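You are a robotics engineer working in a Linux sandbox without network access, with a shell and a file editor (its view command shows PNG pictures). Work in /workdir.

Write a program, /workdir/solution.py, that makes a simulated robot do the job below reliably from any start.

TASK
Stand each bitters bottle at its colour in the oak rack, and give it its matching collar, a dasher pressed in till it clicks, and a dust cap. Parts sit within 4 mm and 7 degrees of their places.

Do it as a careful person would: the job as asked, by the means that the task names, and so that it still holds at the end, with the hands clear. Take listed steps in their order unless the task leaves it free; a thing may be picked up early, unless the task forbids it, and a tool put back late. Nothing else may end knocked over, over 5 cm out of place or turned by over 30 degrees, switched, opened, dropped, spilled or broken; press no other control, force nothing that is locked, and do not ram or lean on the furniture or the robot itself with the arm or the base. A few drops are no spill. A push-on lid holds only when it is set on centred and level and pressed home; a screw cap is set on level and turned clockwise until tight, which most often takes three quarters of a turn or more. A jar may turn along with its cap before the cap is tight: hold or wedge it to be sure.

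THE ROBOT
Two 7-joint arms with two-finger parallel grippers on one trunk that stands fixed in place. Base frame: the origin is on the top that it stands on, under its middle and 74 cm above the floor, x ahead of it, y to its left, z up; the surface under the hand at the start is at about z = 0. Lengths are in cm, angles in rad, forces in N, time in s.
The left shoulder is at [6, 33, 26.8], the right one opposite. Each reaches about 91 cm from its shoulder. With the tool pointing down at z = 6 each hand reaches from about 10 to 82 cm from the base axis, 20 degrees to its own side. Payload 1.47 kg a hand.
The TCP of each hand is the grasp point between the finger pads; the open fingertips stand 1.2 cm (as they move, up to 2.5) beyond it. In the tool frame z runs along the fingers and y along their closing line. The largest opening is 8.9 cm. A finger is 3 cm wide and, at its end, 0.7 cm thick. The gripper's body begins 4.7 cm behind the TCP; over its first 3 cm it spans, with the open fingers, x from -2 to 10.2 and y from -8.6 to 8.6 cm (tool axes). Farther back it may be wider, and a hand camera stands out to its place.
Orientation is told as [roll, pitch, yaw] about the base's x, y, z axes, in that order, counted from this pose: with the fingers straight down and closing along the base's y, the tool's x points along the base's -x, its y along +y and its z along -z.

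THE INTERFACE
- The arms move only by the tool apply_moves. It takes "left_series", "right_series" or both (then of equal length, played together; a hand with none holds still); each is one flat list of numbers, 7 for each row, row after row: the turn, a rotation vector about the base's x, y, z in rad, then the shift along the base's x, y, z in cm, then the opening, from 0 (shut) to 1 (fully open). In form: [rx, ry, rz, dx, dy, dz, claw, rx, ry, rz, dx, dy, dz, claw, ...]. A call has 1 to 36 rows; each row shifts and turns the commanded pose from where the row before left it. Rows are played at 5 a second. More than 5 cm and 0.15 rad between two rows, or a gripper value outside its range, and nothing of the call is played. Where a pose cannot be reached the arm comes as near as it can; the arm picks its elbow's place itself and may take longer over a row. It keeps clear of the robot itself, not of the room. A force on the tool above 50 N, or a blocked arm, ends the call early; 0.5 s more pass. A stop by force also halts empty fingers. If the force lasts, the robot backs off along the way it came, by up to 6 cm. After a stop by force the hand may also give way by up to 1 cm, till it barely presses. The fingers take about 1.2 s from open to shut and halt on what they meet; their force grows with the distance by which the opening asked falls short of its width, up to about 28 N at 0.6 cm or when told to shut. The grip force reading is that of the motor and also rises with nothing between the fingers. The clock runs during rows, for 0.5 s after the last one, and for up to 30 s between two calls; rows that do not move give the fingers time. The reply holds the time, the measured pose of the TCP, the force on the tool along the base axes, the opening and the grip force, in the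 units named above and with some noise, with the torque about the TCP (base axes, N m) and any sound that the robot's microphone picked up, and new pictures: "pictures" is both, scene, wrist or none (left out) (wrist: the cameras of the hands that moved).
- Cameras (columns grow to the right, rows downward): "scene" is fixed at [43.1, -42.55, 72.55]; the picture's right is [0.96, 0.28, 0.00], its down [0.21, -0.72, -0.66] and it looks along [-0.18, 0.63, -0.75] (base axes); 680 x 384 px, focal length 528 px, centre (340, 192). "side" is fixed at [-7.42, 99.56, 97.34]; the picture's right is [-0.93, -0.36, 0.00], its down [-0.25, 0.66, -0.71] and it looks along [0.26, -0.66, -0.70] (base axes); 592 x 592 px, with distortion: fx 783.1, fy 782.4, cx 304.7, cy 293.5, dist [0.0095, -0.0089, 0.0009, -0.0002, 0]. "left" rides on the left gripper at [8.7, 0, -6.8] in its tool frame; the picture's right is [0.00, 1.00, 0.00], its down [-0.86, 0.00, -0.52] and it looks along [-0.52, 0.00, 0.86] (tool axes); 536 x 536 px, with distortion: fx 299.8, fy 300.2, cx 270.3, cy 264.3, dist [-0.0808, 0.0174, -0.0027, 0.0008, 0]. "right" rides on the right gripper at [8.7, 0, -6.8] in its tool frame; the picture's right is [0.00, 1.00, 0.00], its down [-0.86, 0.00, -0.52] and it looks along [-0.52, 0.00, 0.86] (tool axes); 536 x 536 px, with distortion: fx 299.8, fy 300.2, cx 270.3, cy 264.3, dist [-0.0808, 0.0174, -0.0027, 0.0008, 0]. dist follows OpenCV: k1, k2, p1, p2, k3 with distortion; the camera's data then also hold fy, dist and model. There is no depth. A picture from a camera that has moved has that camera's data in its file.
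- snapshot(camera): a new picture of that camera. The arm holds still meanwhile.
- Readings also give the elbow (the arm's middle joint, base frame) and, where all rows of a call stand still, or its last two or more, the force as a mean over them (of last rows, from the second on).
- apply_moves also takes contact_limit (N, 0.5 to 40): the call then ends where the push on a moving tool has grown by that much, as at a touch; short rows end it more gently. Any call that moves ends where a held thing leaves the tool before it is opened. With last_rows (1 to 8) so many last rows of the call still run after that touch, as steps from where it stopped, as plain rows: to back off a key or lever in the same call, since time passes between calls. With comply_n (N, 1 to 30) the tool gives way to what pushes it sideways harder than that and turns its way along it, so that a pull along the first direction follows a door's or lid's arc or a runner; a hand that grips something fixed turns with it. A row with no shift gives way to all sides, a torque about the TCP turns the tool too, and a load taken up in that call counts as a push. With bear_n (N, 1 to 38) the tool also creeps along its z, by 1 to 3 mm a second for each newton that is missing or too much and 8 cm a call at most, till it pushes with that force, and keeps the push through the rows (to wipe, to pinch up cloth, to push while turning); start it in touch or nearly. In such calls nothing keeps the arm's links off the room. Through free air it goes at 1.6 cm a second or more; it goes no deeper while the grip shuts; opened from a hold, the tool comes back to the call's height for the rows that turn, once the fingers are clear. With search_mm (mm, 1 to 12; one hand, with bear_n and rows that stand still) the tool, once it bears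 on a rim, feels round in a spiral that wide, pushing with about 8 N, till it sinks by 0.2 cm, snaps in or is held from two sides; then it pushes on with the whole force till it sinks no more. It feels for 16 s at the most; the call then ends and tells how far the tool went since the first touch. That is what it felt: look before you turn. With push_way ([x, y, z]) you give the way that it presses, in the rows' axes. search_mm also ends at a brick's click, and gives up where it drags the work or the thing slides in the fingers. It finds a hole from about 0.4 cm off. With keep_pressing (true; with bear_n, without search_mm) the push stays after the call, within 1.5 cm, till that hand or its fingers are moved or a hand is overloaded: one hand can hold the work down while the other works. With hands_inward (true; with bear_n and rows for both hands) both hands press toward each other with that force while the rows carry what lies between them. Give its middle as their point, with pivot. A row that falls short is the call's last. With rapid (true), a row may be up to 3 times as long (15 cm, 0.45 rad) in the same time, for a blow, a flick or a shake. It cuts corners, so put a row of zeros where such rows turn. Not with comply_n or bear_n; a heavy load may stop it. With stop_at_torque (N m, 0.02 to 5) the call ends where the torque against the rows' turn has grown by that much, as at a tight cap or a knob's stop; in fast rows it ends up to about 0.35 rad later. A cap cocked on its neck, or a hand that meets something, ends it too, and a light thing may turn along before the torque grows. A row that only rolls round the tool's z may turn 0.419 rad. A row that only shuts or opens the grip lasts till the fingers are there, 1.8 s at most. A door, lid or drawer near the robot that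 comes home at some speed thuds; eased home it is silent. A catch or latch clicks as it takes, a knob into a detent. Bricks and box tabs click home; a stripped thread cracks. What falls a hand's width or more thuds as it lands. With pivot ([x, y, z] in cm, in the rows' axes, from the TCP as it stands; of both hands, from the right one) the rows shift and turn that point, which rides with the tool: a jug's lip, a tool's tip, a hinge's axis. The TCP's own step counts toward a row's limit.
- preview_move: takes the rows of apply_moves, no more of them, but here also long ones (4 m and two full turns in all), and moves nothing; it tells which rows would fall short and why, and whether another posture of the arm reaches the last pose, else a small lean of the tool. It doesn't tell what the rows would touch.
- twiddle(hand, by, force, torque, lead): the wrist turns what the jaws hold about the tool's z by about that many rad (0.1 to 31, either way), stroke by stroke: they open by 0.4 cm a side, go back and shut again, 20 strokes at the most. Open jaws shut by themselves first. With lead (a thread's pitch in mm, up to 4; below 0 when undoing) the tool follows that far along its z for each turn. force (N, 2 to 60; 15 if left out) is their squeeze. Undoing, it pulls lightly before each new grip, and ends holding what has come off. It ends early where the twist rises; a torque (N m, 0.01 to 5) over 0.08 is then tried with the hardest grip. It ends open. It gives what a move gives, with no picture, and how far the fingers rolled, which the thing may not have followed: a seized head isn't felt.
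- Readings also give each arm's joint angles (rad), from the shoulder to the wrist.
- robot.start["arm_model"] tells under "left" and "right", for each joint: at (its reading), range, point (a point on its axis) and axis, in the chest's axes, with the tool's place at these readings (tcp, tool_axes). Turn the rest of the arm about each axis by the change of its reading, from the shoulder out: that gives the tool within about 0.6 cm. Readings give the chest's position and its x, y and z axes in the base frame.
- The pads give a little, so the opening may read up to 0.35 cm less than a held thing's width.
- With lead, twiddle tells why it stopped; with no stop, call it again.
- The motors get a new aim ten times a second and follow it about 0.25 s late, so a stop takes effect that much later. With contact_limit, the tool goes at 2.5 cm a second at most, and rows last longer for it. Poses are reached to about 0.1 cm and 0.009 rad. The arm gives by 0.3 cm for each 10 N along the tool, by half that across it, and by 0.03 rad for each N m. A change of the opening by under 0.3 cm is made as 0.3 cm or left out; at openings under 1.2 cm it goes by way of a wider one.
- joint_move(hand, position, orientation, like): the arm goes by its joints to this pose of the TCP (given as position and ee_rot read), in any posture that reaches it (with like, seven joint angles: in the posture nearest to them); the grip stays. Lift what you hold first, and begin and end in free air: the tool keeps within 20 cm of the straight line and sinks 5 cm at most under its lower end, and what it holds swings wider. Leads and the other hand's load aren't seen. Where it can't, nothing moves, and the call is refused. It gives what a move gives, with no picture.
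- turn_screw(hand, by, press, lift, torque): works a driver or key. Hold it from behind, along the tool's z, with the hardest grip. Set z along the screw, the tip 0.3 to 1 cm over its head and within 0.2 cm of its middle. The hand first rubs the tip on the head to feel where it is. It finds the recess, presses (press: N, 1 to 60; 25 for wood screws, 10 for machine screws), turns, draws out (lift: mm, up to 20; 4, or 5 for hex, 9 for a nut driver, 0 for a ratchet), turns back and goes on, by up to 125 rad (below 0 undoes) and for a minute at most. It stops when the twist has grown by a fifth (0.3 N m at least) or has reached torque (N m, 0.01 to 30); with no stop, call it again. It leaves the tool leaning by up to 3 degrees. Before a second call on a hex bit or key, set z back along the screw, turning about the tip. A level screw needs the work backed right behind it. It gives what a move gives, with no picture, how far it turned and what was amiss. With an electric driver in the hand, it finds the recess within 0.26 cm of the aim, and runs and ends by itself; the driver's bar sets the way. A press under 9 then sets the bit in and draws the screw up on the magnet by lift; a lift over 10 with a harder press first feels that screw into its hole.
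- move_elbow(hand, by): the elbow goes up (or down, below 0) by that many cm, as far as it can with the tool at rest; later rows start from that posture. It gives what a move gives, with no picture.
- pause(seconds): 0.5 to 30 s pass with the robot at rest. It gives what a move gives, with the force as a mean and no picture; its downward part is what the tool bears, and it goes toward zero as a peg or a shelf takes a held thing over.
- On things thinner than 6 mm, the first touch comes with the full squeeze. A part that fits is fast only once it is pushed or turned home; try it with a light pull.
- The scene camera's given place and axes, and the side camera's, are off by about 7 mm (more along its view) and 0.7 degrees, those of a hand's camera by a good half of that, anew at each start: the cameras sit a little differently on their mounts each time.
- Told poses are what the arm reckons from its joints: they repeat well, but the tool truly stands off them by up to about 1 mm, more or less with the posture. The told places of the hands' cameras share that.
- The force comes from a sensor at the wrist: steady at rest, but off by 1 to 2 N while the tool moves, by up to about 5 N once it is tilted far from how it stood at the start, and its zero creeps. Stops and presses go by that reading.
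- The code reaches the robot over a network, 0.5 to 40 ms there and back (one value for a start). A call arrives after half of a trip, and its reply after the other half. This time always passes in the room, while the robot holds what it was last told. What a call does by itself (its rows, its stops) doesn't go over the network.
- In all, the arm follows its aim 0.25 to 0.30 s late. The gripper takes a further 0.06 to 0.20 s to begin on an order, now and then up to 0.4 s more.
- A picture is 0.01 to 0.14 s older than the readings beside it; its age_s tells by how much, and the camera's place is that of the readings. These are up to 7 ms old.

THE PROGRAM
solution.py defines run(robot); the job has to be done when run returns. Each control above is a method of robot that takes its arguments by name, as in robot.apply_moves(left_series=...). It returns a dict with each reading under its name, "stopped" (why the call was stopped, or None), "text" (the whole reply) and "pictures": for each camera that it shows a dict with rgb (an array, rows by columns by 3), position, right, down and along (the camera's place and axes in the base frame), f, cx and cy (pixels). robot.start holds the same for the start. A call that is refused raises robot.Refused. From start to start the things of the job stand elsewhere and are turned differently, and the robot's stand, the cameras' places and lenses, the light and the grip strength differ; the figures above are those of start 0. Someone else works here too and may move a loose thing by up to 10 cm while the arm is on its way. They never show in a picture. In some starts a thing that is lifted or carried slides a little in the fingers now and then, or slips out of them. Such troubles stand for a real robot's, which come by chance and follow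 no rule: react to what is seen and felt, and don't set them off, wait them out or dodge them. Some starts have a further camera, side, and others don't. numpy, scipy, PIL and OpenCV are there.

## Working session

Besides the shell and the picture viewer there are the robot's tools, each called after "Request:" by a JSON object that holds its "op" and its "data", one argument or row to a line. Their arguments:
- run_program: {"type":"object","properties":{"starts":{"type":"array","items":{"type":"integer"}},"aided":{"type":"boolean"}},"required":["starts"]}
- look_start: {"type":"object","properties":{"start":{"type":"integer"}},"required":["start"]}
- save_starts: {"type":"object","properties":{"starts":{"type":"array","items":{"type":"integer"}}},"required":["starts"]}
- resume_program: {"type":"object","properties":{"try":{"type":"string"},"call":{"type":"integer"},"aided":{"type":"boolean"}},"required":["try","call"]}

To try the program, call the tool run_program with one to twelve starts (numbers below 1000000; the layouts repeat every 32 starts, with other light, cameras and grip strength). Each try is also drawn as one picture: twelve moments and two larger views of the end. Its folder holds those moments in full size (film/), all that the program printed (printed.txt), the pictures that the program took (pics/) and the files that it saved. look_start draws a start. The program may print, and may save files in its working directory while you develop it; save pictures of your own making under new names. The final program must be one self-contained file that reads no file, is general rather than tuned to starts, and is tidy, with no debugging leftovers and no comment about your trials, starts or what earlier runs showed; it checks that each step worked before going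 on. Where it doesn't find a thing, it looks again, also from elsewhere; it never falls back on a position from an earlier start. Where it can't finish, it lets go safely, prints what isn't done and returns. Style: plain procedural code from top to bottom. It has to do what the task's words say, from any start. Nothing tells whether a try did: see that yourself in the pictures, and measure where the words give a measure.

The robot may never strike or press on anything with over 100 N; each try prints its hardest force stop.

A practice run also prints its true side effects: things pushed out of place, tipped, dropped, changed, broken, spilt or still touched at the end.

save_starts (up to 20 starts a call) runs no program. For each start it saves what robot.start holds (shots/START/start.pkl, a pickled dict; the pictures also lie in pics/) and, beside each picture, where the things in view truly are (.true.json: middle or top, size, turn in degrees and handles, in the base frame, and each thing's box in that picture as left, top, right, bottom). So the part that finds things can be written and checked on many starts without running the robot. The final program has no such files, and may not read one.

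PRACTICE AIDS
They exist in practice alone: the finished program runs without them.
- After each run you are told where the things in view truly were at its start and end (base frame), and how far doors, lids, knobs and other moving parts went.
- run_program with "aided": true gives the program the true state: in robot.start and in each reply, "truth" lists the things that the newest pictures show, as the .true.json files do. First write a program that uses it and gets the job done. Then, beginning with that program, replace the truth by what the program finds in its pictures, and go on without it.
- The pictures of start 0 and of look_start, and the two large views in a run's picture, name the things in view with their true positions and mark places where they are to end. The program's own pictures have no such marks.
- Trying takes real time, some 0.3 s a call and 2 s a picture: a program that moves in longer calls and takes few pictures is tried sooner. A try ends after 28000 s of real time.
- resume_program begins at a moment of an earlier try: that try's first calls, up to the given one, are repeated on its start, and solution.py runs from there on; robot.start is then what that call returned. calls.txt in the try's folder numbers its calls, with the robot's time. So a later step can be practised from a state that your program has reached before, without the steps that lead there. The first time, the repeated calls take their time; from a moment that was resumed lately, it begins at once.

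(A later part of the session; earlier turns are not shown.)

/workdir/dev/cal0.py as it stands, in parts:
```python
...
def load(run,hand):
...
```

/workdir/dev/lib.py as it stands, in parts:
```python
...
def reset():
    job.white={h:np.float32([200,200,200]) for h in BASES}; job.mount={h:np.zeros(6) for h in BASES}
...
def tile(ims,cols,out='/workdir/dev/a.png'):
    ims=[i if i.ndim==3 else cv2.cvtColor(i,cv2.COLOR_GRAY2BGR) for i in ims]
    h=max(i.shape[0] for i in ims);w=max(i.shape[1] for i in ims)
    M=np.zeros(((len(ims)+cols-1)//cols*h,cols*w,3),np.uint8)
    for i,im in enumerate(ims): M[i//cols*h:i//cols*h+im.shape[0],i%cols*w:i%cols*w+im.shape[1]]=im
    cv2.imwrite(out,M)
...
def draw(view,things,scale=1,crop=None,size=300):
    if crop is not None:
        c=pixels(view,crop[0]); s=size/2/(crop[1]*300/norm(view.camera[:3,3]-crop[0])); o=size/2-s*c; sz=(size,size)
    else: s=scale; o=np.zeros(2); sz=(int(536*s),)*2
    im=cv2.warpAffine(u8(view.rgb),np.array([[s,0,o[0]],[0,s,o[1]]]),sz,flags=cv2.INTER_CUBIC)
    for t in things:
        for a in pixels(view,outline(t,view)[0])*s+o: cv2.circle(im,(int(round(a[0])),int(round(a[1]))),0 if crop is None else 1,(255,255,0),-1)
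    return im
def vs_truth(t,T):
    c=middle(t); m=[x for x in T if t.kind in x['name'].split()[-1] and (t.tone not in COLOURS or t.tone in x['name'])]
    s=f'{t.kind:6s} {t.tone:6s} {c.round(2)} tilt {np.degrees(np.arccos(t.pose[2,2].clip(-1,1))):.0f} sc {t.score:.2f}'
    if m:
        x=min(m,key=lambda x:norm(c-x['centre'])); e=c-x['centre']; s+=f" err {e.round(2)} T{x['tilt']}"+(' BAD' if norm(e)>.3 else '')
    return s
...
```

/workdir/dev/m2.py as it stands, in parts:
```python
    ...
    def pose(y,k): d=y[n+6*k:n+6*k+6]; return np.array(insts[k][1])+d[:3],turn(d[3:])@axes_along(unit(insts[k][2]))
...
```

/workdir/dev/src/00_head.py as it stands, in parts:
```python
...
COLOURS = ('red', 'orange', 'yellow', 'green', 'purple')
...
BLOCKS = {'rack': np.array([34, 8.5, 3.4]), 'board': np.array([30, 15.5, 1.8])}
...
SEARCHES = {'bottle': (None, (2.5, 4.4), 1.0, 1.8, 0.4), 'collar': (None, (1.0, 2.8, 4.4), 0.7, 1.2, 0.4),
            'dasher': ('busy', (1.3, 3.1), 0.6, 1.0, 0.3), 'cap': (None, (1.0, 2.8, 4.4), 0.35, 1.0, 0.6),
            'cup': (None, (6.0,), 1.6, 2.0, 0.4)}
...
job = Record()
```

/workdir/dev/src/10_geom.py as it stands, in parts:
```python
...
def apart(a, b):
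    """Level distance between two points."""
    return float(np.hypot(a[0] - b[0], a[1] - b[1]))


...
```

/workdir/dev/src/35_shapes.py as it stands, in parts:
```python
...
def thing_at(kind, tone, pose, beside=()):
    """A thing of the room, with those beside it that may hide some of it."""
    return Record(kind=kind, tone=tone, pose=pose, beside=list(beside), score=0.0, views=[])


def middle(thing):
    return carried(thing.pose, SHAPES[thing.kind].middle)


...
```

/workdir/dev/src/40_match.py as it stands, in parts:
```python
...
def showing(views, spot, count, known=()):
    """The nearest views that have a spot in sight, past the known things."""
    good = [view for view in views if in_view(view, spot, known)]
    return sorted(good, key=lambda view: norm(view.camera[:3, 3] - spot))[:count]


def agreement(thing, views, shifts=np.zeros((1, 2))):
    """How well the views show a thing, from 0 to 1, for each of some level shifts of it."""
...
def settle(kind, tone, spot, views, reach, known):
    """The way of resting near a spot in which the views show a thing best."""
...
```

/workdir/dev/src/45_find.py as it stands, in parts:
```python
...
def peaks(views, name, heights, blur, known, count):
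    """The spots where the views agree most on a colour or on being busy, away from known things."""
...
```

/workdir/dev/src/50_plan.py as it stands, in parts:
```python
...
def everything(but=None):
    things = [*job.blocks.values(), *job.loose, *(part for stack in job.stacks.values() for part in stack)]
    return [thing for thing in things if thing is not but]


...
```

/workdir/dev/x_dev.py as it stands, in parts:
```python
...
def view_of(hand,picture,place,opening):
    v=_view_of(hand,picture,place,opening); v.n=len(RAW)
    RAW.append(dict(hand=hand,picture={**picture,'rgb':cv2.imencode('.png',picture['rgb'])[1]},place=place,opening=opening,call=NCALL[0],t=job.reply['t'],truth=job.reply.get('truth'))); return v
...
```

View /workdir/start0/pics/000_scene.png

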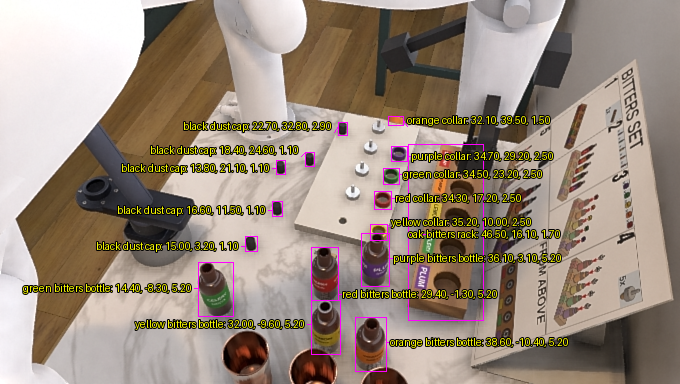

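```bash
cd /workdir; python3 dev/an.py 011_start8 | head -75 | cut -c1-220
```

```text
===== 011_start8
[40|22] survey views0-10 54s wanted {} odd: collar/orange@[40.34,54.85,1.43]a[0.77,0.63,0.0]s0.63 cap/black@[19.7,30.03,1.1]a[0.0,0.0,-1.0]s0.72 cap/black@[20.4,41.77,0.8]a[1.0,0.07,-0.07]s0.61
[187|95] grip held=bottle/orange@[46.62,41.18,12.37]as0.65 d=[0.07,-0.0,0.25] r=[-0.0,0.0,-0.0]
[368|197] examine views34-37 11s collar/orange@[40.35,54.85,1.44]a[0.77,0.63,0.0]s0.67
[420|225] pick views40-41 4s False collar/red@[34.94,37.17,2.45]as0.05 w4.24
[443|239] look_for views41-45 15s wanted {('cap', 'black'): 1} odd: cap/black@[19.77,30.13,1.1]a[0.0,0.0,-1.0]s0.74 collar/red@[42.45,47.52,4.84]a[1.0,0.03,-0.03]s0.40
[443|239] try kind=collar colour=red attempt=1 part=collar/red@[42.45,47.52,4.84]a[1.0,0.03,-0.03]s0.40
[464|250] examine views45-48 12s collar/red@[43.04,47.26,4.82]a[1.0,0.01,-0.0]s0.53
[466|251] plan hold=None
[490|263] pick views48-49 8s False collar/red@[42.99,47.25,4.79]a[1.0,0.01,0.02]s0.54 w4.32
[490|263] look_for views49-49 0s wanted {('collar', 'red'): 1, ('cap', 'black'): 1} odd: cap/black@[19.77,30.13,1.1]a[0.0,0.0,-1.0]s0.74
[490|263] bring_nearer views48-49 14s True
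[490|264]   ! apply_moves ['left hand out of reach, approached as far as the arm can: row 12 (row 12: joint 6, 7 at its end (1 is at the s'] w 4.32
[511|275]   ! apply_moves ['left hand out of reach, approached as far as the arm can: row 7 (row 7: joint 6, 7 at its end (1 is at the sho'] w 4.32
[513|276]   ! apply_moves ['left hand out of reach, approached as far as the arm can: row 2 (row 2: joint 6, 7 at its end (1 is at the sho'] w 4.32
[514|277]   ! apply_moves ['left hand out of reach, approached as far as the arm can: row 1 (row 1: joint 6, 7 at its end (1 is at the sho'] w 4.32
[515|278]   ! apply_moves ['left hand out of reach, approached as far as the arm can: row 2 (row 2: joint 6, 7 at its end (1 is at the sho'] w 4.32
[517|279] survey views49-54 20s wanted {('cap', 'black'): 1} odd: cap/black@[19.83,30.12,1.1]a[0.0,0.0,-1.0]s0.80
[517|279] try kind=collar colour=red attempt=3 part=collar/red@[34.14,39.51,2.45]as0.77
[796|500] plan hold=None
[849|529] look_for views73-77 13s wanted {('cap', 'black'): 1} odd: cap/black@[29.74,14.76,0.85]a[0.08,-1.0,-0.0]s0.72
[849|529] bring_nearer views72-77 34s True
[849|529] try kind=cap colour=purple attempt=1 part=cap/black@[22.36,38.52,2.9]as0.77
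[973|608] examine views86-89 12s cap/black@[29.73,14.84,0.79]a[0.08,-1.0,0.0]s0.74
[974|609] way votes=1.91
[974|610] plan hold=None
[1026|640] look_for views90-94 13s wanted {('cap', 'black'): 1} odd: cap/black@[29.9,14.05,0.81]a[0.71,-0.7,0.01]s0.73
[1026|640] bring_nearer views89-94 33s True
[1026|640] try kind=cap colour=orange attempt=1 part=cap/black@[29.9,14.05,0.81]a[0.71,-0.7,0.01]s0.73
[1049|655] examine views94-97 12s cap/black@[29.9,14.09,0.81]a[0.71,-0.71,-0.0]s0.77
[1050|656] way votes=1.78
[1050|656] plan hold=None
[1097|685] look_for views98-102 12s wanted {('cap', 'black'): 1} odd: cap/black@[29.92,14.02,0.81]a[0.7,-0.71,0.0]s0.75
[1097|685] bring_nearer views97-102 28s True
[1097|685] try kind=cap colour=orange attempt=2 part=cap/black@[29.92,14.02,0.81]a[0.7,-0.71,0.0]s0.75
[1119|700] examine views102-105 13s cap/black@[29.89,14.06,0.8]a[0.7,-0.71,-0.01]s0.78
[1120|701] way votes=1.66
[1120|701] plan hold=None
[1168|730] look_for views106-110 14s wanted {('cap', 'black'): 1} odd: cap/black@[30.0,13.95,0.82]a[0.7,-0.71,0.0]s0.75
[1168|730] bring_nearer views105-110 34s True
[1168|730] try kind=cap colour=orange attempt=3 part=cap/black@[30.0,13.95,0.82]a[0.7,-0.71,0.0]s0.75
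[1190|745] examine views110-113 13s cap/black@[29.99,13.99,0.81]a[0.7,-0.71,-0.01]s0.78
[1191|746] way votes=1.52
[1191|746] plan hold=None
[1238|775] look_for views114-118 13s wanted {('cap', 'black'): 1} odd: cap/black@[29.73,14.03,0.81]a[0.69,-0.72,-0.0]s0.74
[1238|775] bring_nearer views113-118 30s True
[1238|775] try kind=cap colour=orange attempt=4 part=cap/black@[29.73,14.03,0.81]a[0.69,-0.72,-0.0]s0.74
[1261|790] examine views118-121 13s cap/black@[29.73,14.06,0.82]a[0.69,-0.73,0.0]s0.77
[1262|791] way votes=1.83
[1293|811]   ! apply_moves ["left hand out of reach, approached as far as the arm can: row 3 (row 3: the arm would meet the robot's body; s"] w 3.08
[1295|813]   ! apply_moves ['left hand out of reach, approached as far as the arm can: row 16 (row 16: joint 6, 7 at its end (1 is at the s'] w 3.08
[1318|824]   ! apply_moves ['left hand out of reach, approached as far as the arm can: row 7 (row 7: joint 6, 7 at its end (1 is at the sho'] w 3.08
[1320|825]   ! apply_moves ['left hand out of reach, approached as far as the arm can: row 2 (row 2: joint 6, 7 at its end (1 is at the sho'] w 3.08
[1321|826]   ! apply_moves ['left hand out of reach, approached as far as the arm can: row 1 (row 1: joint 6, 7 at its end (1 is at the sho'] w 3.08
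[1322|827]   ! apply_moves ['left hand out of reach, approached as far as the arm can: row 2 (row 2: joint 6, 7 at its end (1 is at the sho'] w 3.08
[1324|828] survey views124-129 21s wanted {('cap', 'black'): 1} odd: 
[1324|829]   ! apply_moves ['left hand out of reach, approached as far as the arm can: row 1 (row 1: joint 6, 7 at its end (1 is at the sho'] w 3.08
[1349|840]   ! apply_moves ['left hand out of reach, approached as far as the arm can: row 7 (row 7: joint 6, 7 at its end (1 is at the sho'] w 3.08
[1351|841]   ! apply_moves ['left hand out of reach, approached as far as the arm can: row 2 (row 2: joint 6, 7 at its end (1 is at the sho'] w 3.08
[1352|842]   ! apply_moves ['left hand out of reach, approached as far as the arm can: row 1 (row 1: joint 6, 7 at its end (1 is at the sho'] w 3.08
[1352|843]   ! apply_moves ['left hand out of reach, approached as far as the arm can: row 2 (row 2: joint 6, 7 at its end (1 is at the sho'] w 3.08
[1354|844] survey views129-134 22s wanted {('cap', 'black'): 1} odd: 
[1354|845]   ! apply_moves ['left hand out of reach, approached as far as the arm can: row 1 (row 1: joint 6, 7 at its end (1 is at the sho'] w 3.08
[1380|856]   ! apply_moves ['left hand out of reach, approached as far as the arm can: row 7 (row 7: joint 6, 7 at its end (1 is at the sho'] w 3.08
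[1382|857]   ! apply_moves ['left hand out of reach, approached as far as the arm can: row 2 (row 2: joint 6, 7 at its end (1 is at the sho'] w 3.08
[1383|858]   ! apply_moves ['left hand out of reach, approached as far as the arm can: row 1 (row 1: joint 6, 7 at its end (1 is at the sho'] w 3.08
[1384|859]   ! apply_moves ['left hand out of reach, approached as far as the arm can: row 2 (row 2: joint 6, 7 at its end (1 is at the sho'] w 3.08
[1386|860] survey views134-139 25s wanted {('cap', 'black'): 1} odd: 
[1386|861]   ! apply_moves ['left hand out of reach, approached as far as the arm can: row 1 (row 1: joint 6, 7 at its end (1 is at the sho'] w 3.08
[1410|872]   ! apply_moves ['left hand out of reach, approached as far as the arm can: row 7 (row 7: joint 6, 7 at its end (1 is at the sho'] w 3.08
[1412|873]   ! apply_moves ['left hand out of reach, approached as far as the arm can: row 2 (row 2: joint 6, 7 at its end (1 is at the sho'] w 3.08
[1413|874]   ! apply_moves ['left hand out of reach, approached as far as the arm can: row 1 (row 1: joint 6, 7 at its end (1 is at the sho'] w 3.08
[1414|875]   ! apply_moves ['left hand out of reach, approached as far as the arm can: row 2 (row 2: joint 6, 7 at its end (1 is at the sho'] w 3.08
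[1416|876] survey views139-144 22s wanted {('cap', 'black'): 1} odd: 
[1416|877]   ! apply_moves ['left hand out of reach, approached as far as the arm can: row 1 (row 1: joint 6, 7 at its end (1 is at the sho'] w 3.08
```

```bash
cd /workdir; python3 - <<'E'
import pickle,numpy as np
np.set_printoptions(precision=2,suppress=True,linewidth=200)
s=pickle.load(open('shots/0/start.pkl','rb'))
m=s['arm_model']['left']
print(m if len(str(m))<2500 else str(m)[:2500])
D=pickle.load(open('runs/011_start8/log.pkl','rb'));S=D['state']
for r in S[S[:,0]<30][::2]: print(int(r[0]),r[2:5],r[9:12],r[12:])
print()
for r in S[(S[:,0]>600)&(S[:,0]<830)][::5]: print(int(r[0]),r[2:5],r[9:12],r[12:])
E
grep -n "move_elbow" runs/011_start8/calls.txt | head -5; grep -c move_elbow runs/011_start8/calls.txt; head -c 600 runs/011_start8/calls.txt
```

```text
{'at': [-1.01055, -0.30055, 0.59778, 2.09056, 0.17191, 1.30533, 2.6632], 'range': [[-3.05433, 3.05433], [-2.02458, 2.05949], [-3.05433, 3.05433], [-0.05236, 3.15905], [-3.05433, 3.05433], [-1.65806, 3.10669], [-3.05433, 3.05433]], 'point': [[6.0, 33.0, 0.0], [6.0, 33.0, 0.0], [1.39, 25.65, 27.99], [6.1, 27.59, 29.28], [37.81, 42.58, 27.67], [37.81, 42.58, 27.67], [44.55, 46.1, 17.97]], 'axis': [[0.0, 0.0, -1.0], [-0.8471, 0.5314, 0.0], [0.1573, 0.2507, -0.9552], [-0.4144, 0.8947, 0.1666], [-0.8561, -0.4454, 0.2621], [-0.4612, 0.8873, 0.0015], [0.0004, -0.0015, 1.0]], 'slides': [False, False, False, False, False, False, False], 'tcp': [44.55, 46.13, 2.99], 'tool_axes': [[-1.0, -0.0009, 0.0004], [-0.0009, 1.0, 0.0015], [-0.0004, 0.0015, -1.0]]}
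1 [35.66 39.73 34.26] [-2.59 21.92 53.09] [-0.77 -0.65  0.38  2.24  0.23  1.52  2.66]
3 [33.98 45.97 24.02] [ 4.89 28.1  56.1 ] [-0.78 -0.3   0.54  2.28 -0.2   1.49  2.4 ]
5 [32.   43.99 24.02] [-6.51 26.01 52.89] [-0.48 -0.68  0.07  2.59  0.04  1.23  1.1 ]
7 [36.96 34.01 20.07] [-4.18 32.4  54.7 ] [-0.05 -0.53  0.02  2.61  0.01  1.06  0.1 ]
9 [36.96 14.03 22.03] [-0.21 32.6  55.9 ] [ 0.2  -0.37  0.32  2.41  0.13  1.08  0.29]
11 [30.04  8.02 24.02] [-1.49 35.88 55.49] [ 0.52 -0.44  0.25  2.42  0.11  1.15 -0.75]
13 [31.99 -4.06 26.05] [ 0.5  33.01 56.09] [ 0.46 -0.33  0.48  2.34  0.18  0.8  -0.03]
15 [22.06  2.   28.02] [-7.9  28.29 52.71] [ 0.   -0.57  1.11  2.13  0.04  1.48  1.93]
17 [40.06  5.96 25.97] [ 6.21 14.99 50.5 ] [-1.29 -0.59  1.79  1.67  0.2   1.69  2.27]
19 [38.04 23.93 24.03] [ 3.   20.   53.39] [-0.96 -0.49  1.24  2.14  0.1   1.53  2.27]
21 [27.05 29.93 20.  ] [-13.82  21.31  45.7 ] [-0.4  -1.02  0.6   2.77  0.32  1.38  1.79]
25 [27.06 29.94 19.99] [-11.51  38.21  50.3 ] [ 0.29 -0.84  0.01  2.78 -0.15  1.33  2.29]
27 [36.76 17.99 15.46] [ 8.61 46.6  53.1 ] [ 1.44 -0.57 -0.95  2.57 -0.55  1.   -1.42]
29 [36.64 18.07 14.2 ] [ 8.99 46.49 53.19] [ 1.47 -0.56 -0.99  2.59 -0.57  0.96 -1.41]

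603 [27.12 13.72  6.68] [-4.88 16.31 48.92] [-0.73 -0.71  1.59  2.51 -2.58 -0.55  0.84]
609 [31.73 16.74  6.78] [18.81 10.91 42.1 ] [-1.9  -0.98  1.84  2.31 -1.94 -1.45  3.06]
618 [29.7  15.39  5.84] [10.99 21.48 53.78] [-1.55 -0.37  1.72  2.62 -2.03 -0.71  0.9 ]
623 [30.15 13.92  5.22] [ 5.39 17.79 52.41] [-1.18 -0.52  1.5   2.71 -1.82 -0.65  1.56]
629 [28.73 15.32 20.43] [-0.39 13.89 48.69] [-1.01 -0.81  1.1   2.37 -2.32 -1.26  2.01]
639 [29.98  5.92 18.55] [ 8.11 10.8  46.6 ] [-1.46 -0.75  2.08  1.64 -2.85 -1.4   2.13]
648 [28.55 14.03  7.12] [ 4.79 21.61 54.3 ] [-0.99 -0.35  1.62  2.48 -2.68 -0.52  0.27]
659 [31.93 16.01  6.52] [18.59  9.9  40.73] [-1.87 -1.03  1.82  2.29 -1.9  -1.5   3.06]
664 [30.14 13.81  6.1 ] [ 5.8  10.09 45.78] [-1.33 -0.85  1.64  2.42 -2.04 -1.01  1.9 ]
669 [30.14 13.81  3.29] [ 7.09  9.39 44.91] [-1.4  -0.88  1.73  2.43 -1.97 -0.97  1.85]
677 [21.92 13.98 18.58] [-12.18  28.5   49.9 ] [-0.03 -0.78  0.89  2.57 -2.77 -0.81  0.57]
685 [29.99  5.93 18.57] [ 8.11 10.91 46.61] [-1.46 -0.74  2.09  1.64 -2.86 -1.41  2.14]
698 [31.93 15.95  7.6 ] [18.11  9.4  40.4 ] [-1.85 -1.05  1.78  2.29 -1.9  -1.54  3.06]
705 [30.12 13.73  7.17] [ 5.89 10.69 46.59] [-1.33 -0.82  1.64  2.38 -2.12 -1.02  1.97]
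710 [30.11 13.87  3.31] [ 7.41 10.4  46.08] [-1.41 -0.82  1.75  2.44 -2.   -0.92  1.87]
715 [30.21 13.78  3.3 ] [ 7.59 10.2  45.91] [-1.41 -0.83  1.76  2.42 -2.01 -0.93  1.89]
723 [21.97 13.86 18.61] [-12.41  27.99  49.61] [-0.05 -0.8   0.89  2.57 -2.75 -0.82  0.54]
732 [31.01 13.43  6.97] [12.   11.8  46.82] [-1.62 -0.76  1.94  2.14 -2.35 -1.09  2.57]
744 [31.82 15.88  6.45] [18.4   9.89 40.89] [-1.87 -1.03  1.82  2.3  -1.9  -1.49  3.05]
751 [30.06 13.75  7.1 ] [ 5.7  10.7  46.59] [-1.32 -0.82  1.62  2.4  -2.1  -1.01  1.93]
756 [30.23 13.77  3.28] [ 7.51 10.49 46.2 ] [-1.41 -0.81  1.76  2.44 -2.   -0.91  1.85]
761 [29.99 13.81  8.26] [ 5.19 10.9  46.8 ] [-1.29 -0.82  1.58  2.4  -2.13 -1.04  1.95]
771 [37.17 17.15 18.43] [20.32 14.3  45.09] [-2.   -0.85  1.82  1.84 -2.28 -1.65  3.06]
778 [30.93 13.56  7.06] [12.21 12.   47.01] [-1.63 -0.74  1.96  2.14 -2.36 -1.09  2.6 ]
790 [31.72 16.    6.56] [18.4   9.79 40.69] [-1.87 -1.03  1.82  2.3  -1.9  -1.5   3.06]
798 [30.88 12.83  5.63] [10.19  8.07 42.6 ] [-1.54 -0.95  1.87  2.09 -2.27 -1.18  2.17]
803 [44.53 41.32 20.12] [13.88 42.31 53.98] [-1.1   0.26  0.55  3.06 -0.5  -1.36 -0.19]
808 [44.49 41.27 16.79] [17.41 47.3  50.3 ] [-1.04  0.5   0.51  3.02 -0.48 -1.48 -0.37]
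813 [37.31 44.57 20.51] [28.21 13.81 31.81] [ 0.86  1.5  -2.16  2.48 -1.81 -1.65  3.06]
818 [37.   13.95 22.11] [ 9.7  10.   45.29] [ 1.64  0.92 -1.76  1.97 -2.24 -1.48  2.62]
823 [32.08 -4.12 26.04] [ 1.71 11.61 46.99] [ 2.01  0.84 -1.74  1.8  -2.11 -1.32  2.4 ]
828 [28.82 -0.33 26.38] [-0.6  6.6 38.8] [ 1.99  1.22 -2.    1.83 -2.06 -1.65  3.06]
22:22 40.0 s move_elbow
43:43 95.0 s move_elbow
63:63 129.4 s move_elbow
83:83 162.8 s move_elbow
103:103 198.0 s move_elbow
35
1 4.0 s apply_moves
2 6.3 s apply_moves
3 7.1 s apply_moves
4 10.1 s apply_moves
5 10.8 s apply_moves
6 14.2 s apply_moves
7 14.9 s apply_moves
8 17.1 s apply_moves
9 17.9 s apply_moves
10 21.0 s apply_moves
11 21.8 s apply_moves
12 24.1 s apply_moves
13 24.9 s apply_moves
14 28.9 s apply_moves
15 29.6 s apply_moves
16 32.2 s apply_moves
17 33.0 s apply_moves
18 35.1 s apply_moves
19 35.9 s apply_moves
20 37.8 s apply_moves
21 38.6 s apply_moves
22 40.0 s move_elbow
23 59.8 s preview_move
24 59.8 s preview_move
25 61.6 s apply_moves
26 69.1 s apply_moves
27 69.9 s apply_moves
28 71.3 s apply_m
```

```bash
cd /workdir; cat >> dev/lib.py <<'E'
def trace(*a,**k): pass
class Run:
    def __init__(s,name):
        s.D=pickle.load(open(glob.glob(f'/workdir/runs/{name}/log.pkl')[-1],'rb')); reset(); job.mount=s.D['mount']; s.cache={}
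        job.load=None; job.stacks={c:[] for c in COLOURS}; job.loose=[]; job.blocks={}; job.sheet=52
    def view(s,n):
        if n not in s.cache:
            r=s.D['raw'][n]; p={**r['picture'],'rgb':cv2.imdecode(r['picture']['rgb'],1)}
            s.cache[n]=view_of(r['hand'],p,r['place'],r['opening']); s.cache[n].n=n
        return s.cache[n]
    def views(s,a,b): return [s.view(n) for n in range(a,b)]
    def truth(s,n): return s.D['raw'][n]['truth']
    def world(s,n):
        """state of the world as last recorded at or before view n"""
        e=[e for e in s.D['ev'] if e[0]=='world' and e[1]<=n][-1]
        T=[thing_at(*t) for t in e[2]]
        job.blocks={t.kind:t for t in T if t.kind in BLOCKS}; job.loose=[t for t in T if t.kind not in BLOCKS]
        job.sheet=job.blocks['rack'].pose[0,3]+5.5
        return T
E
cat > dev/t6.py <<'E'
exec(open('/workdir/dev/lib.py').read())
R=Run('011_start8'); T=R.world(45); V=R.views(41,45)
tile([draw(v,T) for v in V],2)
job.loose=[t for t in job.loose if not (t.kind=='collar' and t.tone=='red')]
print([ (t.kind,middle(t).round(1)) for t in job.loose if apart(middle(t),(34,39.5))<6])
name, heights, blur, reach, least = SEARCHES['collar']
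for spot in peaks(V,'red',heights,blur,everything(),8):
    print(spot,vs_truth(settle('collar','red',spot,V,reach,everything()),R.truth(44)),len(showing(V,spot,6,everything())))
E
python3 dev/t6.py
```

```text
[('dasher', array([29.9, 36.5,  2.5])), ('dasher', array([29.6, 42.6,  2.5]))]
[52.75 53.    2.8 ] collar red    [51.55 51.8   0.65] tilt 0 sc 0.00 err [17.45 12.3  -1.85] T0 BAD 0
[54.25 56.75  1.  ] collar red    [53.05 55.55  0.65] tilt 0 sc 0.00 err [18.95 16.05 -1.85] T0 BAD 0
[55.25 54.75  1.  ] collar red    [54.05 53.55  0.65] tilt 0 sc 0.00 err [19.95 14.05 -1.85] T0 BAD 0
[51.75 55.    2.8 ] collar red    [50.55 53.8   0.65] tilt 0 sc 0.00 err [16.45 14.3  -1.85] T0 BAD 0
[42.5  47.25  4.4 ] collar red    [42.45 47.52  4.84] tilt 92 sc 0.40 err [8.35 8.02 2.34] T0 BAD 4
[49.  51.   4.4] collar red    [47.8  50.2   1.45] tilt 90 sc 0.00 err [13.7  10.7  -1.05] T0 BAD 1
[57.25 19.    2.8 ] collar red    [56.3  17.79  1.53] tilt 51 sc 0.22 err [ 22.2  -21.71  -0.97] T0 BAD 1
[55.25 58.75  1.  ] collar red    [54.05 57.55  0.65] tilt 0 sc 0.00 err [19.95 18.05 -1.85] T0 BAD 0
```

View /workdir/dev/a.png

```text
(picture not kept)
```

```bash
cd /workdir; cat > dev/t7.py <<'E'
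exec(open('/workdir/dev/lib.py').read())
import re
from collections import defaultdict
S=defaultdict(list)
for run in ['010_start1','011_start0','011_start2','011_start3','011_start8']:
    for l in open(f'runs/{run}/trace.txt'):
        m=re.search(r'\] (grip|seat|sits) \w+=(\w+)/.*s(-?\d\.\d\d) d=(\S+) r=(\S+)',l)
        if m: S[m[1],m[2]].append([float(m[3]),*eval(m[4]),*eval(m[5])])
for k,v in sorted(S.items()):
    v=np.array(v); print(k,len(v),'score min/med',v[:,0].min(),np.median(v[:,0]),'d mean',v[:,1:4].mean(0).round(2),'sd',v[:,1:4].std(0).round(2),'max',abs(v[:,1:4]).max(0),'r',abs(v[:,4:]).max(0))
E
python3 dev/t7.py; python3 dev/an.py 011_start3 | cut -c1-200 | head -40; cat runs/011_start8/printed.txt | head -20; tail -3 runs/011_start8/calls.txt
```

```text
('grip', 'bottle') 25 score min/med 0.54 0.69 d mean [-0.01  0.    0.01] sd [0.03 0.01 0.08] max [0.07 0.02 0.25] r [0. 1. 0.]
('grip', 'cap') 25 score min/med 0.27 0.65 d mean [-0.01  0.   -0.01] sd [0.01 0.   0.04] max [0.04 0.   0.11] r [0. 2. 0.]
('grip', 'collar') 25 score min/med 0.44 0.56 d mean [-0.04  0.    0.01] sd [0.02 0.   0.05] max [0.08 0.01 0.09] r [0. 1. 0.]
('grip', 'dasher') 30 score min/med 0.35 0.585 d mean [-0.02 -0.    0.01] sd [0.02 0.   0.05] max [0.06 0.01 0.12] r [0. 2. 0.]
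('seat', 'bottle') 55 score min/med 0.03 0.57 d mean [0.01 0.   0.  ] sd [0.04 0.04 0.  ] max [0.11 0.1  0.  ] r [0. 0. 0.]
('seat', 'dasher') 25 score min/med 0.09 0.59 d mean [ 0.04 -0.01  0.  ] sd [0.05 0.04 0.  ] max [0.14 0.1  0.  ] r [0. 0. 0.]
('seat', 'rack') 25 score min/med 0.58 0.7 d mean [ 0. -0.  0.] sd [0.03 0.03 0.  ] max [0.06 0.05 0.  ] r [0. 0. 0.]
('sits', 'bottle') 25 score min/med 0.5 0.59 d mean [ 0.01 -0.    0.  ] sd [0.04 0.03 0.  ] max [0.11 0.08 0.  ] r [0. 0. 0.]
('sits', 'cap') 24 score min/med 0.5 0.735 d mean [-0.01  0.03  0.02] sd [0.04 0.03 0.04] max [0.06 0.13 0.08] r [0. 0. 0.]
('sits', 'collar') 25 score min/med 0.5 0.71 d mean [ 0.   -0.03 -0.01] sd [0.04 0.04 0.03] max [0.08 0.07 0.08] r [0. 0. 0.]
('sits', 'dasher') 25 score min/med 0.5 0.63 d mean [0.02 0.02 0.01] sd [0.05 0.05 0.05] max [0.09 0.08 0.15] r [0. 0. 0.]
===== 011_start3
[40|22] survey views0-10 67s wanted {} odd: dasher/cork@[33.83,39.0,1.51]a[-0.84,0.11,0.54]s0.37
[147|70] probe kind=bottle number=2 height=0.00 [2.0, 0.0]
[636|376] examine views52-55 15s dasher/cork@[33.78,39.01,1.53]a[-0.83,0.07,0.56]s0.40
[662|390] seat target=bottle/red@[47.17,27.11,6.4]as0.29 d=[0.04,-0.1,0.0] r=[-0.0,-0.0,0.0]
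[720|416] survey views57-67 32s wanted {} odd: dasher/cork@[29.88,-4.37,1.31]a[-0.71,0.7,0.01]s0.48
[720|416] try kind=dasher colour=red attempt=1 part=dasher/cork@[29.88,-4.37,1.31]a[-0.71,0.7,0.01]s0.48
[753|426] examine views67-70 19s dasher/cork@[29.9,-4.35,1.36]a[-0.72,0.69,-0.02]s0.52
[781|441] seat target=bottle/red@[47.17,27.11,6.4]as0.13 d=[-0.01,-0.02,0.0] r=[0.0,0.0,0.0]
[837|466] survey views72-82 29s wanted {} odd: dasher/cork@[29.87,-4.09,1.37]a[-0.7,0.71,-0.0]s0.45
[837|466] try kind=dasher colour=red attempt=2 part=dasher/cork@[29.87,-4.09,1.37]a[-0.7,0.71,-0.0]s0.45
[869|476] examine views82-85 16s dasher/cork@[29.95,-4.03,1.34]a[-0.72,0.7,-0.03]s0.51
[897|491] seat target=bottle/red@[47.18,27.04,6.4]as0.03 d=[0.09,0.01,0.0] r=[0.0,0.0,0.0]
[955|517] survey views87-97 31s wanted {} odd: dasher/cork@[29.77,-4.11,1.31]a[-0.71,0.71,-0.01]s0.43
[955|517] try kind=dasher colour=red attempt=3 part=dasher/cork@[29.77,-4.11,1.31]a[-0.71,0.71,-0.01]s0.43
[987|527] examine views97-100 16s dasher/cork@[29.97,-4.06,1.36]a[-0.71,0.7,-0.02]s0.51
[1017|543] seat target=bottle/red@[47.16,26.95,6.4]as0.21 d=[0.11,-0.06,0.0] r=[0.0,0.0,0.0]
[1074|569] survey views102-112 31s wanted {} odd: dasher/cork@[29.9,-4.2,1.38]a[-0.7,0.71,-0.02]s0.44
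[1074|569] try kind=dasher colour=red attempt=4 part=dasher/cork@[29.9,-4.2,1.38]a[-0.7,0.71,-0.02]s0.44
[1107|579] examine views112-115 15s dasher/cork@[30.17,-4.16,1.34]a[-0.72,0.7,-0.02]s0.49
[1148|604] probe kind=dasher number=1 height=0.10 [0.1]
[1199|636] seat target=dasher/cork@[45.45,0.83,12.34]as0.09 d=[0.04,0.05,0.0] r=[0.0,0.0,0.0]
[1254|662] survey views120-130 30s wanted {} odd: 
[1254|662] try kind=cap colour=purple attempt=1 part=cap/black@[14.84,14.94,1.1]as0.80
[1419|762] seat target=dasher/cork@[47.16,26.94,12.34]as0.30 d=[-0.07,0.08,0.0] r=[0.0,0.0,0.0]
[1437|770] end 1105 {'red': 4, 'orange': 4, 'yellow': 4, 'green': 4, 'purple': 4}

click N 27.1 elbow zmin 26.91 j3max 2.798 Fmax 27.5 views 145
   truth: view 120 t 1221.2 black dust cap [45.4, 0.9, 19.1] -> [30.0, -3.9, 1.1] tilt 0
Not done: the cap for red.
971 1595.0 s apply_moves
972 1595.8 s move_elbow
973 1601.2 s apply_moves
```

```bash
cd /workdir; cat > dev/t8.py <<'E'
exec(open('/workdir/dev/lib.py').read())
R=Run('011_start3'); ims=[]
for e in R.D['ev']:
    if e[0]=='seat':
        t=thing_at(e[2],e[3],e[4],[thing_at(*b) for b in e[6]]); v=R.view(e[1]); s=agreement(t,[v])[0]
        if s<0.4 or e[1] in(23,38): 
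            im=draw(v,[t,t.beside[0]],0.75); cv2.putText(im,f'{e[1]} {s:.2f}',(5,20),0,0.6,(0,0,255),2); ims.append(im)
tile(ims[:9],3)
E
python3 dev/t8.py
```

```text
(no output)
```

View /workdir/dev/a.png

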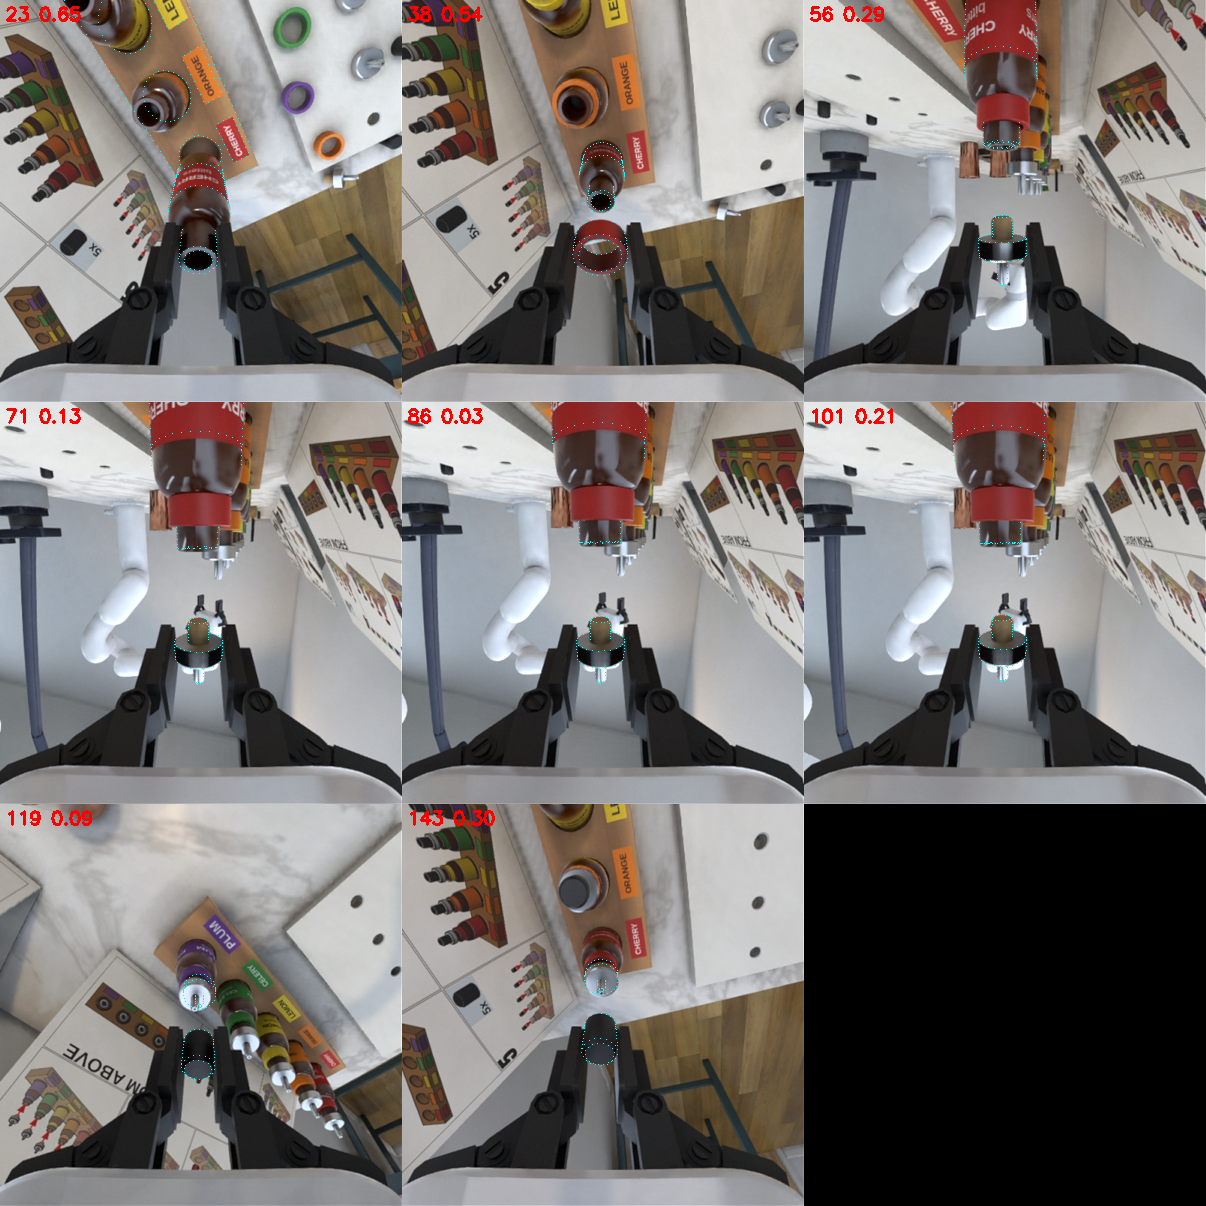

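```bash
cd /workdir; cat > dev/t8.py <<'E'
exec(open('/workdir/dev/lib.py').read())
R=Run('011_start3'); ims=[]
for e in R.D['ev']:
    if e[0]=='seat' and e[1] in (56,86,119,143):
        t=thing_at(e[2],e[3],e[4],[thing_at(*b) for b in e[6]]); v=R.view(e[1]); s=agreement(t,[v])[0]
        im=draw(v,[t],crop=(np.r_[t.pose[:2,3],10.5],3.5),size=450); cv2.putText(im,f'{e[1]} {s:.2f}',(5,20),0,0.6,(0,0,255),2); ims.append(im)
        print(e[1],t.pose[:3,3],[(x['name'],x['centre']) for x in R.truth(e[1]) if apart(x['centre'],t.pose[:3,3])<1])
tile(ims[:9],2)
E
python3 dev/t8.py; grep -n "purple" runs/011_start3/trace.txt | cut -c1-170 | head -24
```

```text
56 [47.17  27.109  1.201] [('red bitters bottle', [47.1, 27.2, 6.4]), ('red collar', [47.2, 27.2, 9.9])]
86 [47.177 27.036  1.202] [('red bitters bottle', [47.1, 27.2, 6.4]), ('red collar', [47.2, 27.2, 9.9])]
119 [45.446  0.828 11.6  ] [('purple bitters bottle', [45.8, 0.9, 6.4]), ('purple collar', [45.9, 0.9, 9.9]), ('black dust cap', [45.4, 0.9, 19.1])]
143 [47.162 26.943 11.6  ] [('red bitters bottle', [47.2, 27.2, 6.4]), ('red collar', [47.3, 27.2, 9.9]), ('black dust cap', [47.2, 27.0, 19.4])]
2:[40|22] try kind=bottle colour=purple attempt=0 part=bottle/purple@[35.05,2.24,5.2]as0.64
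4:[87|33] pick views10-11 10s True bottle/purple@[35.13,2.29,5.2]as0.56 w2.05
5:[92|36] grip held=bottle/purple@[45.83,0.72,12.74]as0.60 d=[0.03,0.01,-0.05] r=[-0.0,1.0,0.0]
8:[102|42] sits target=bottle/purple@[45.8,0.84,6.4]as0.57 d=[0.03,-0.02,0.0] r=[-0.0,0.0,0.0]
39:[254|135] try kind=collar colour=purple attempt=0 part=collar/purple@[36.03,27.0,2.45]as0.77
41:[275|146] pick views25-26 11s True collar/purple@[35.99,26.99,2.45]as0.79 w2.88
42:[281|149] grip held=collar/purple@[45.69,0.8,16.31]as0.75 d=[-0.05,-0.0,-0.0] r=[-0.0,-1.0,0.0]
43:[281|149] seat target=bottle/purple@[45.75,0.83,6.4]as0.49 d=[-0.04,0.01,0.0] r=[0.0,0.0,0.0]
45:[292|155] sits target=collar/purple@[45.75,0.85,9.92]as0.70 d=[0.0,0.02,0.02] r=[0.0,0.0,0.0]
74:[432|237] try kind=dasher colour=purple attempt=0 part=dasher/cork@[29.03,15.43,2.54]as0.63
78:[454|251] seat target=bottle/purple@[45.81,0.86,6.4]as0.56 d=[0.06,0.03,0.0] r=[-0.0,0.0,0.0]
149:[1170|620] try kind=cap colour=purple attempt=0 part=cap/black@[18.45,9.45,1.11]as0.79
155:[1254|662] try kind=cap colour=purple attempt=1 part=cap/black@[14.84,14.94,1.1]as0.80
190:[1437|770] end 1105 {'red': 4, 'orange': 4, 'yellow': 4, 'green': 4, 'purple': 4}
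```

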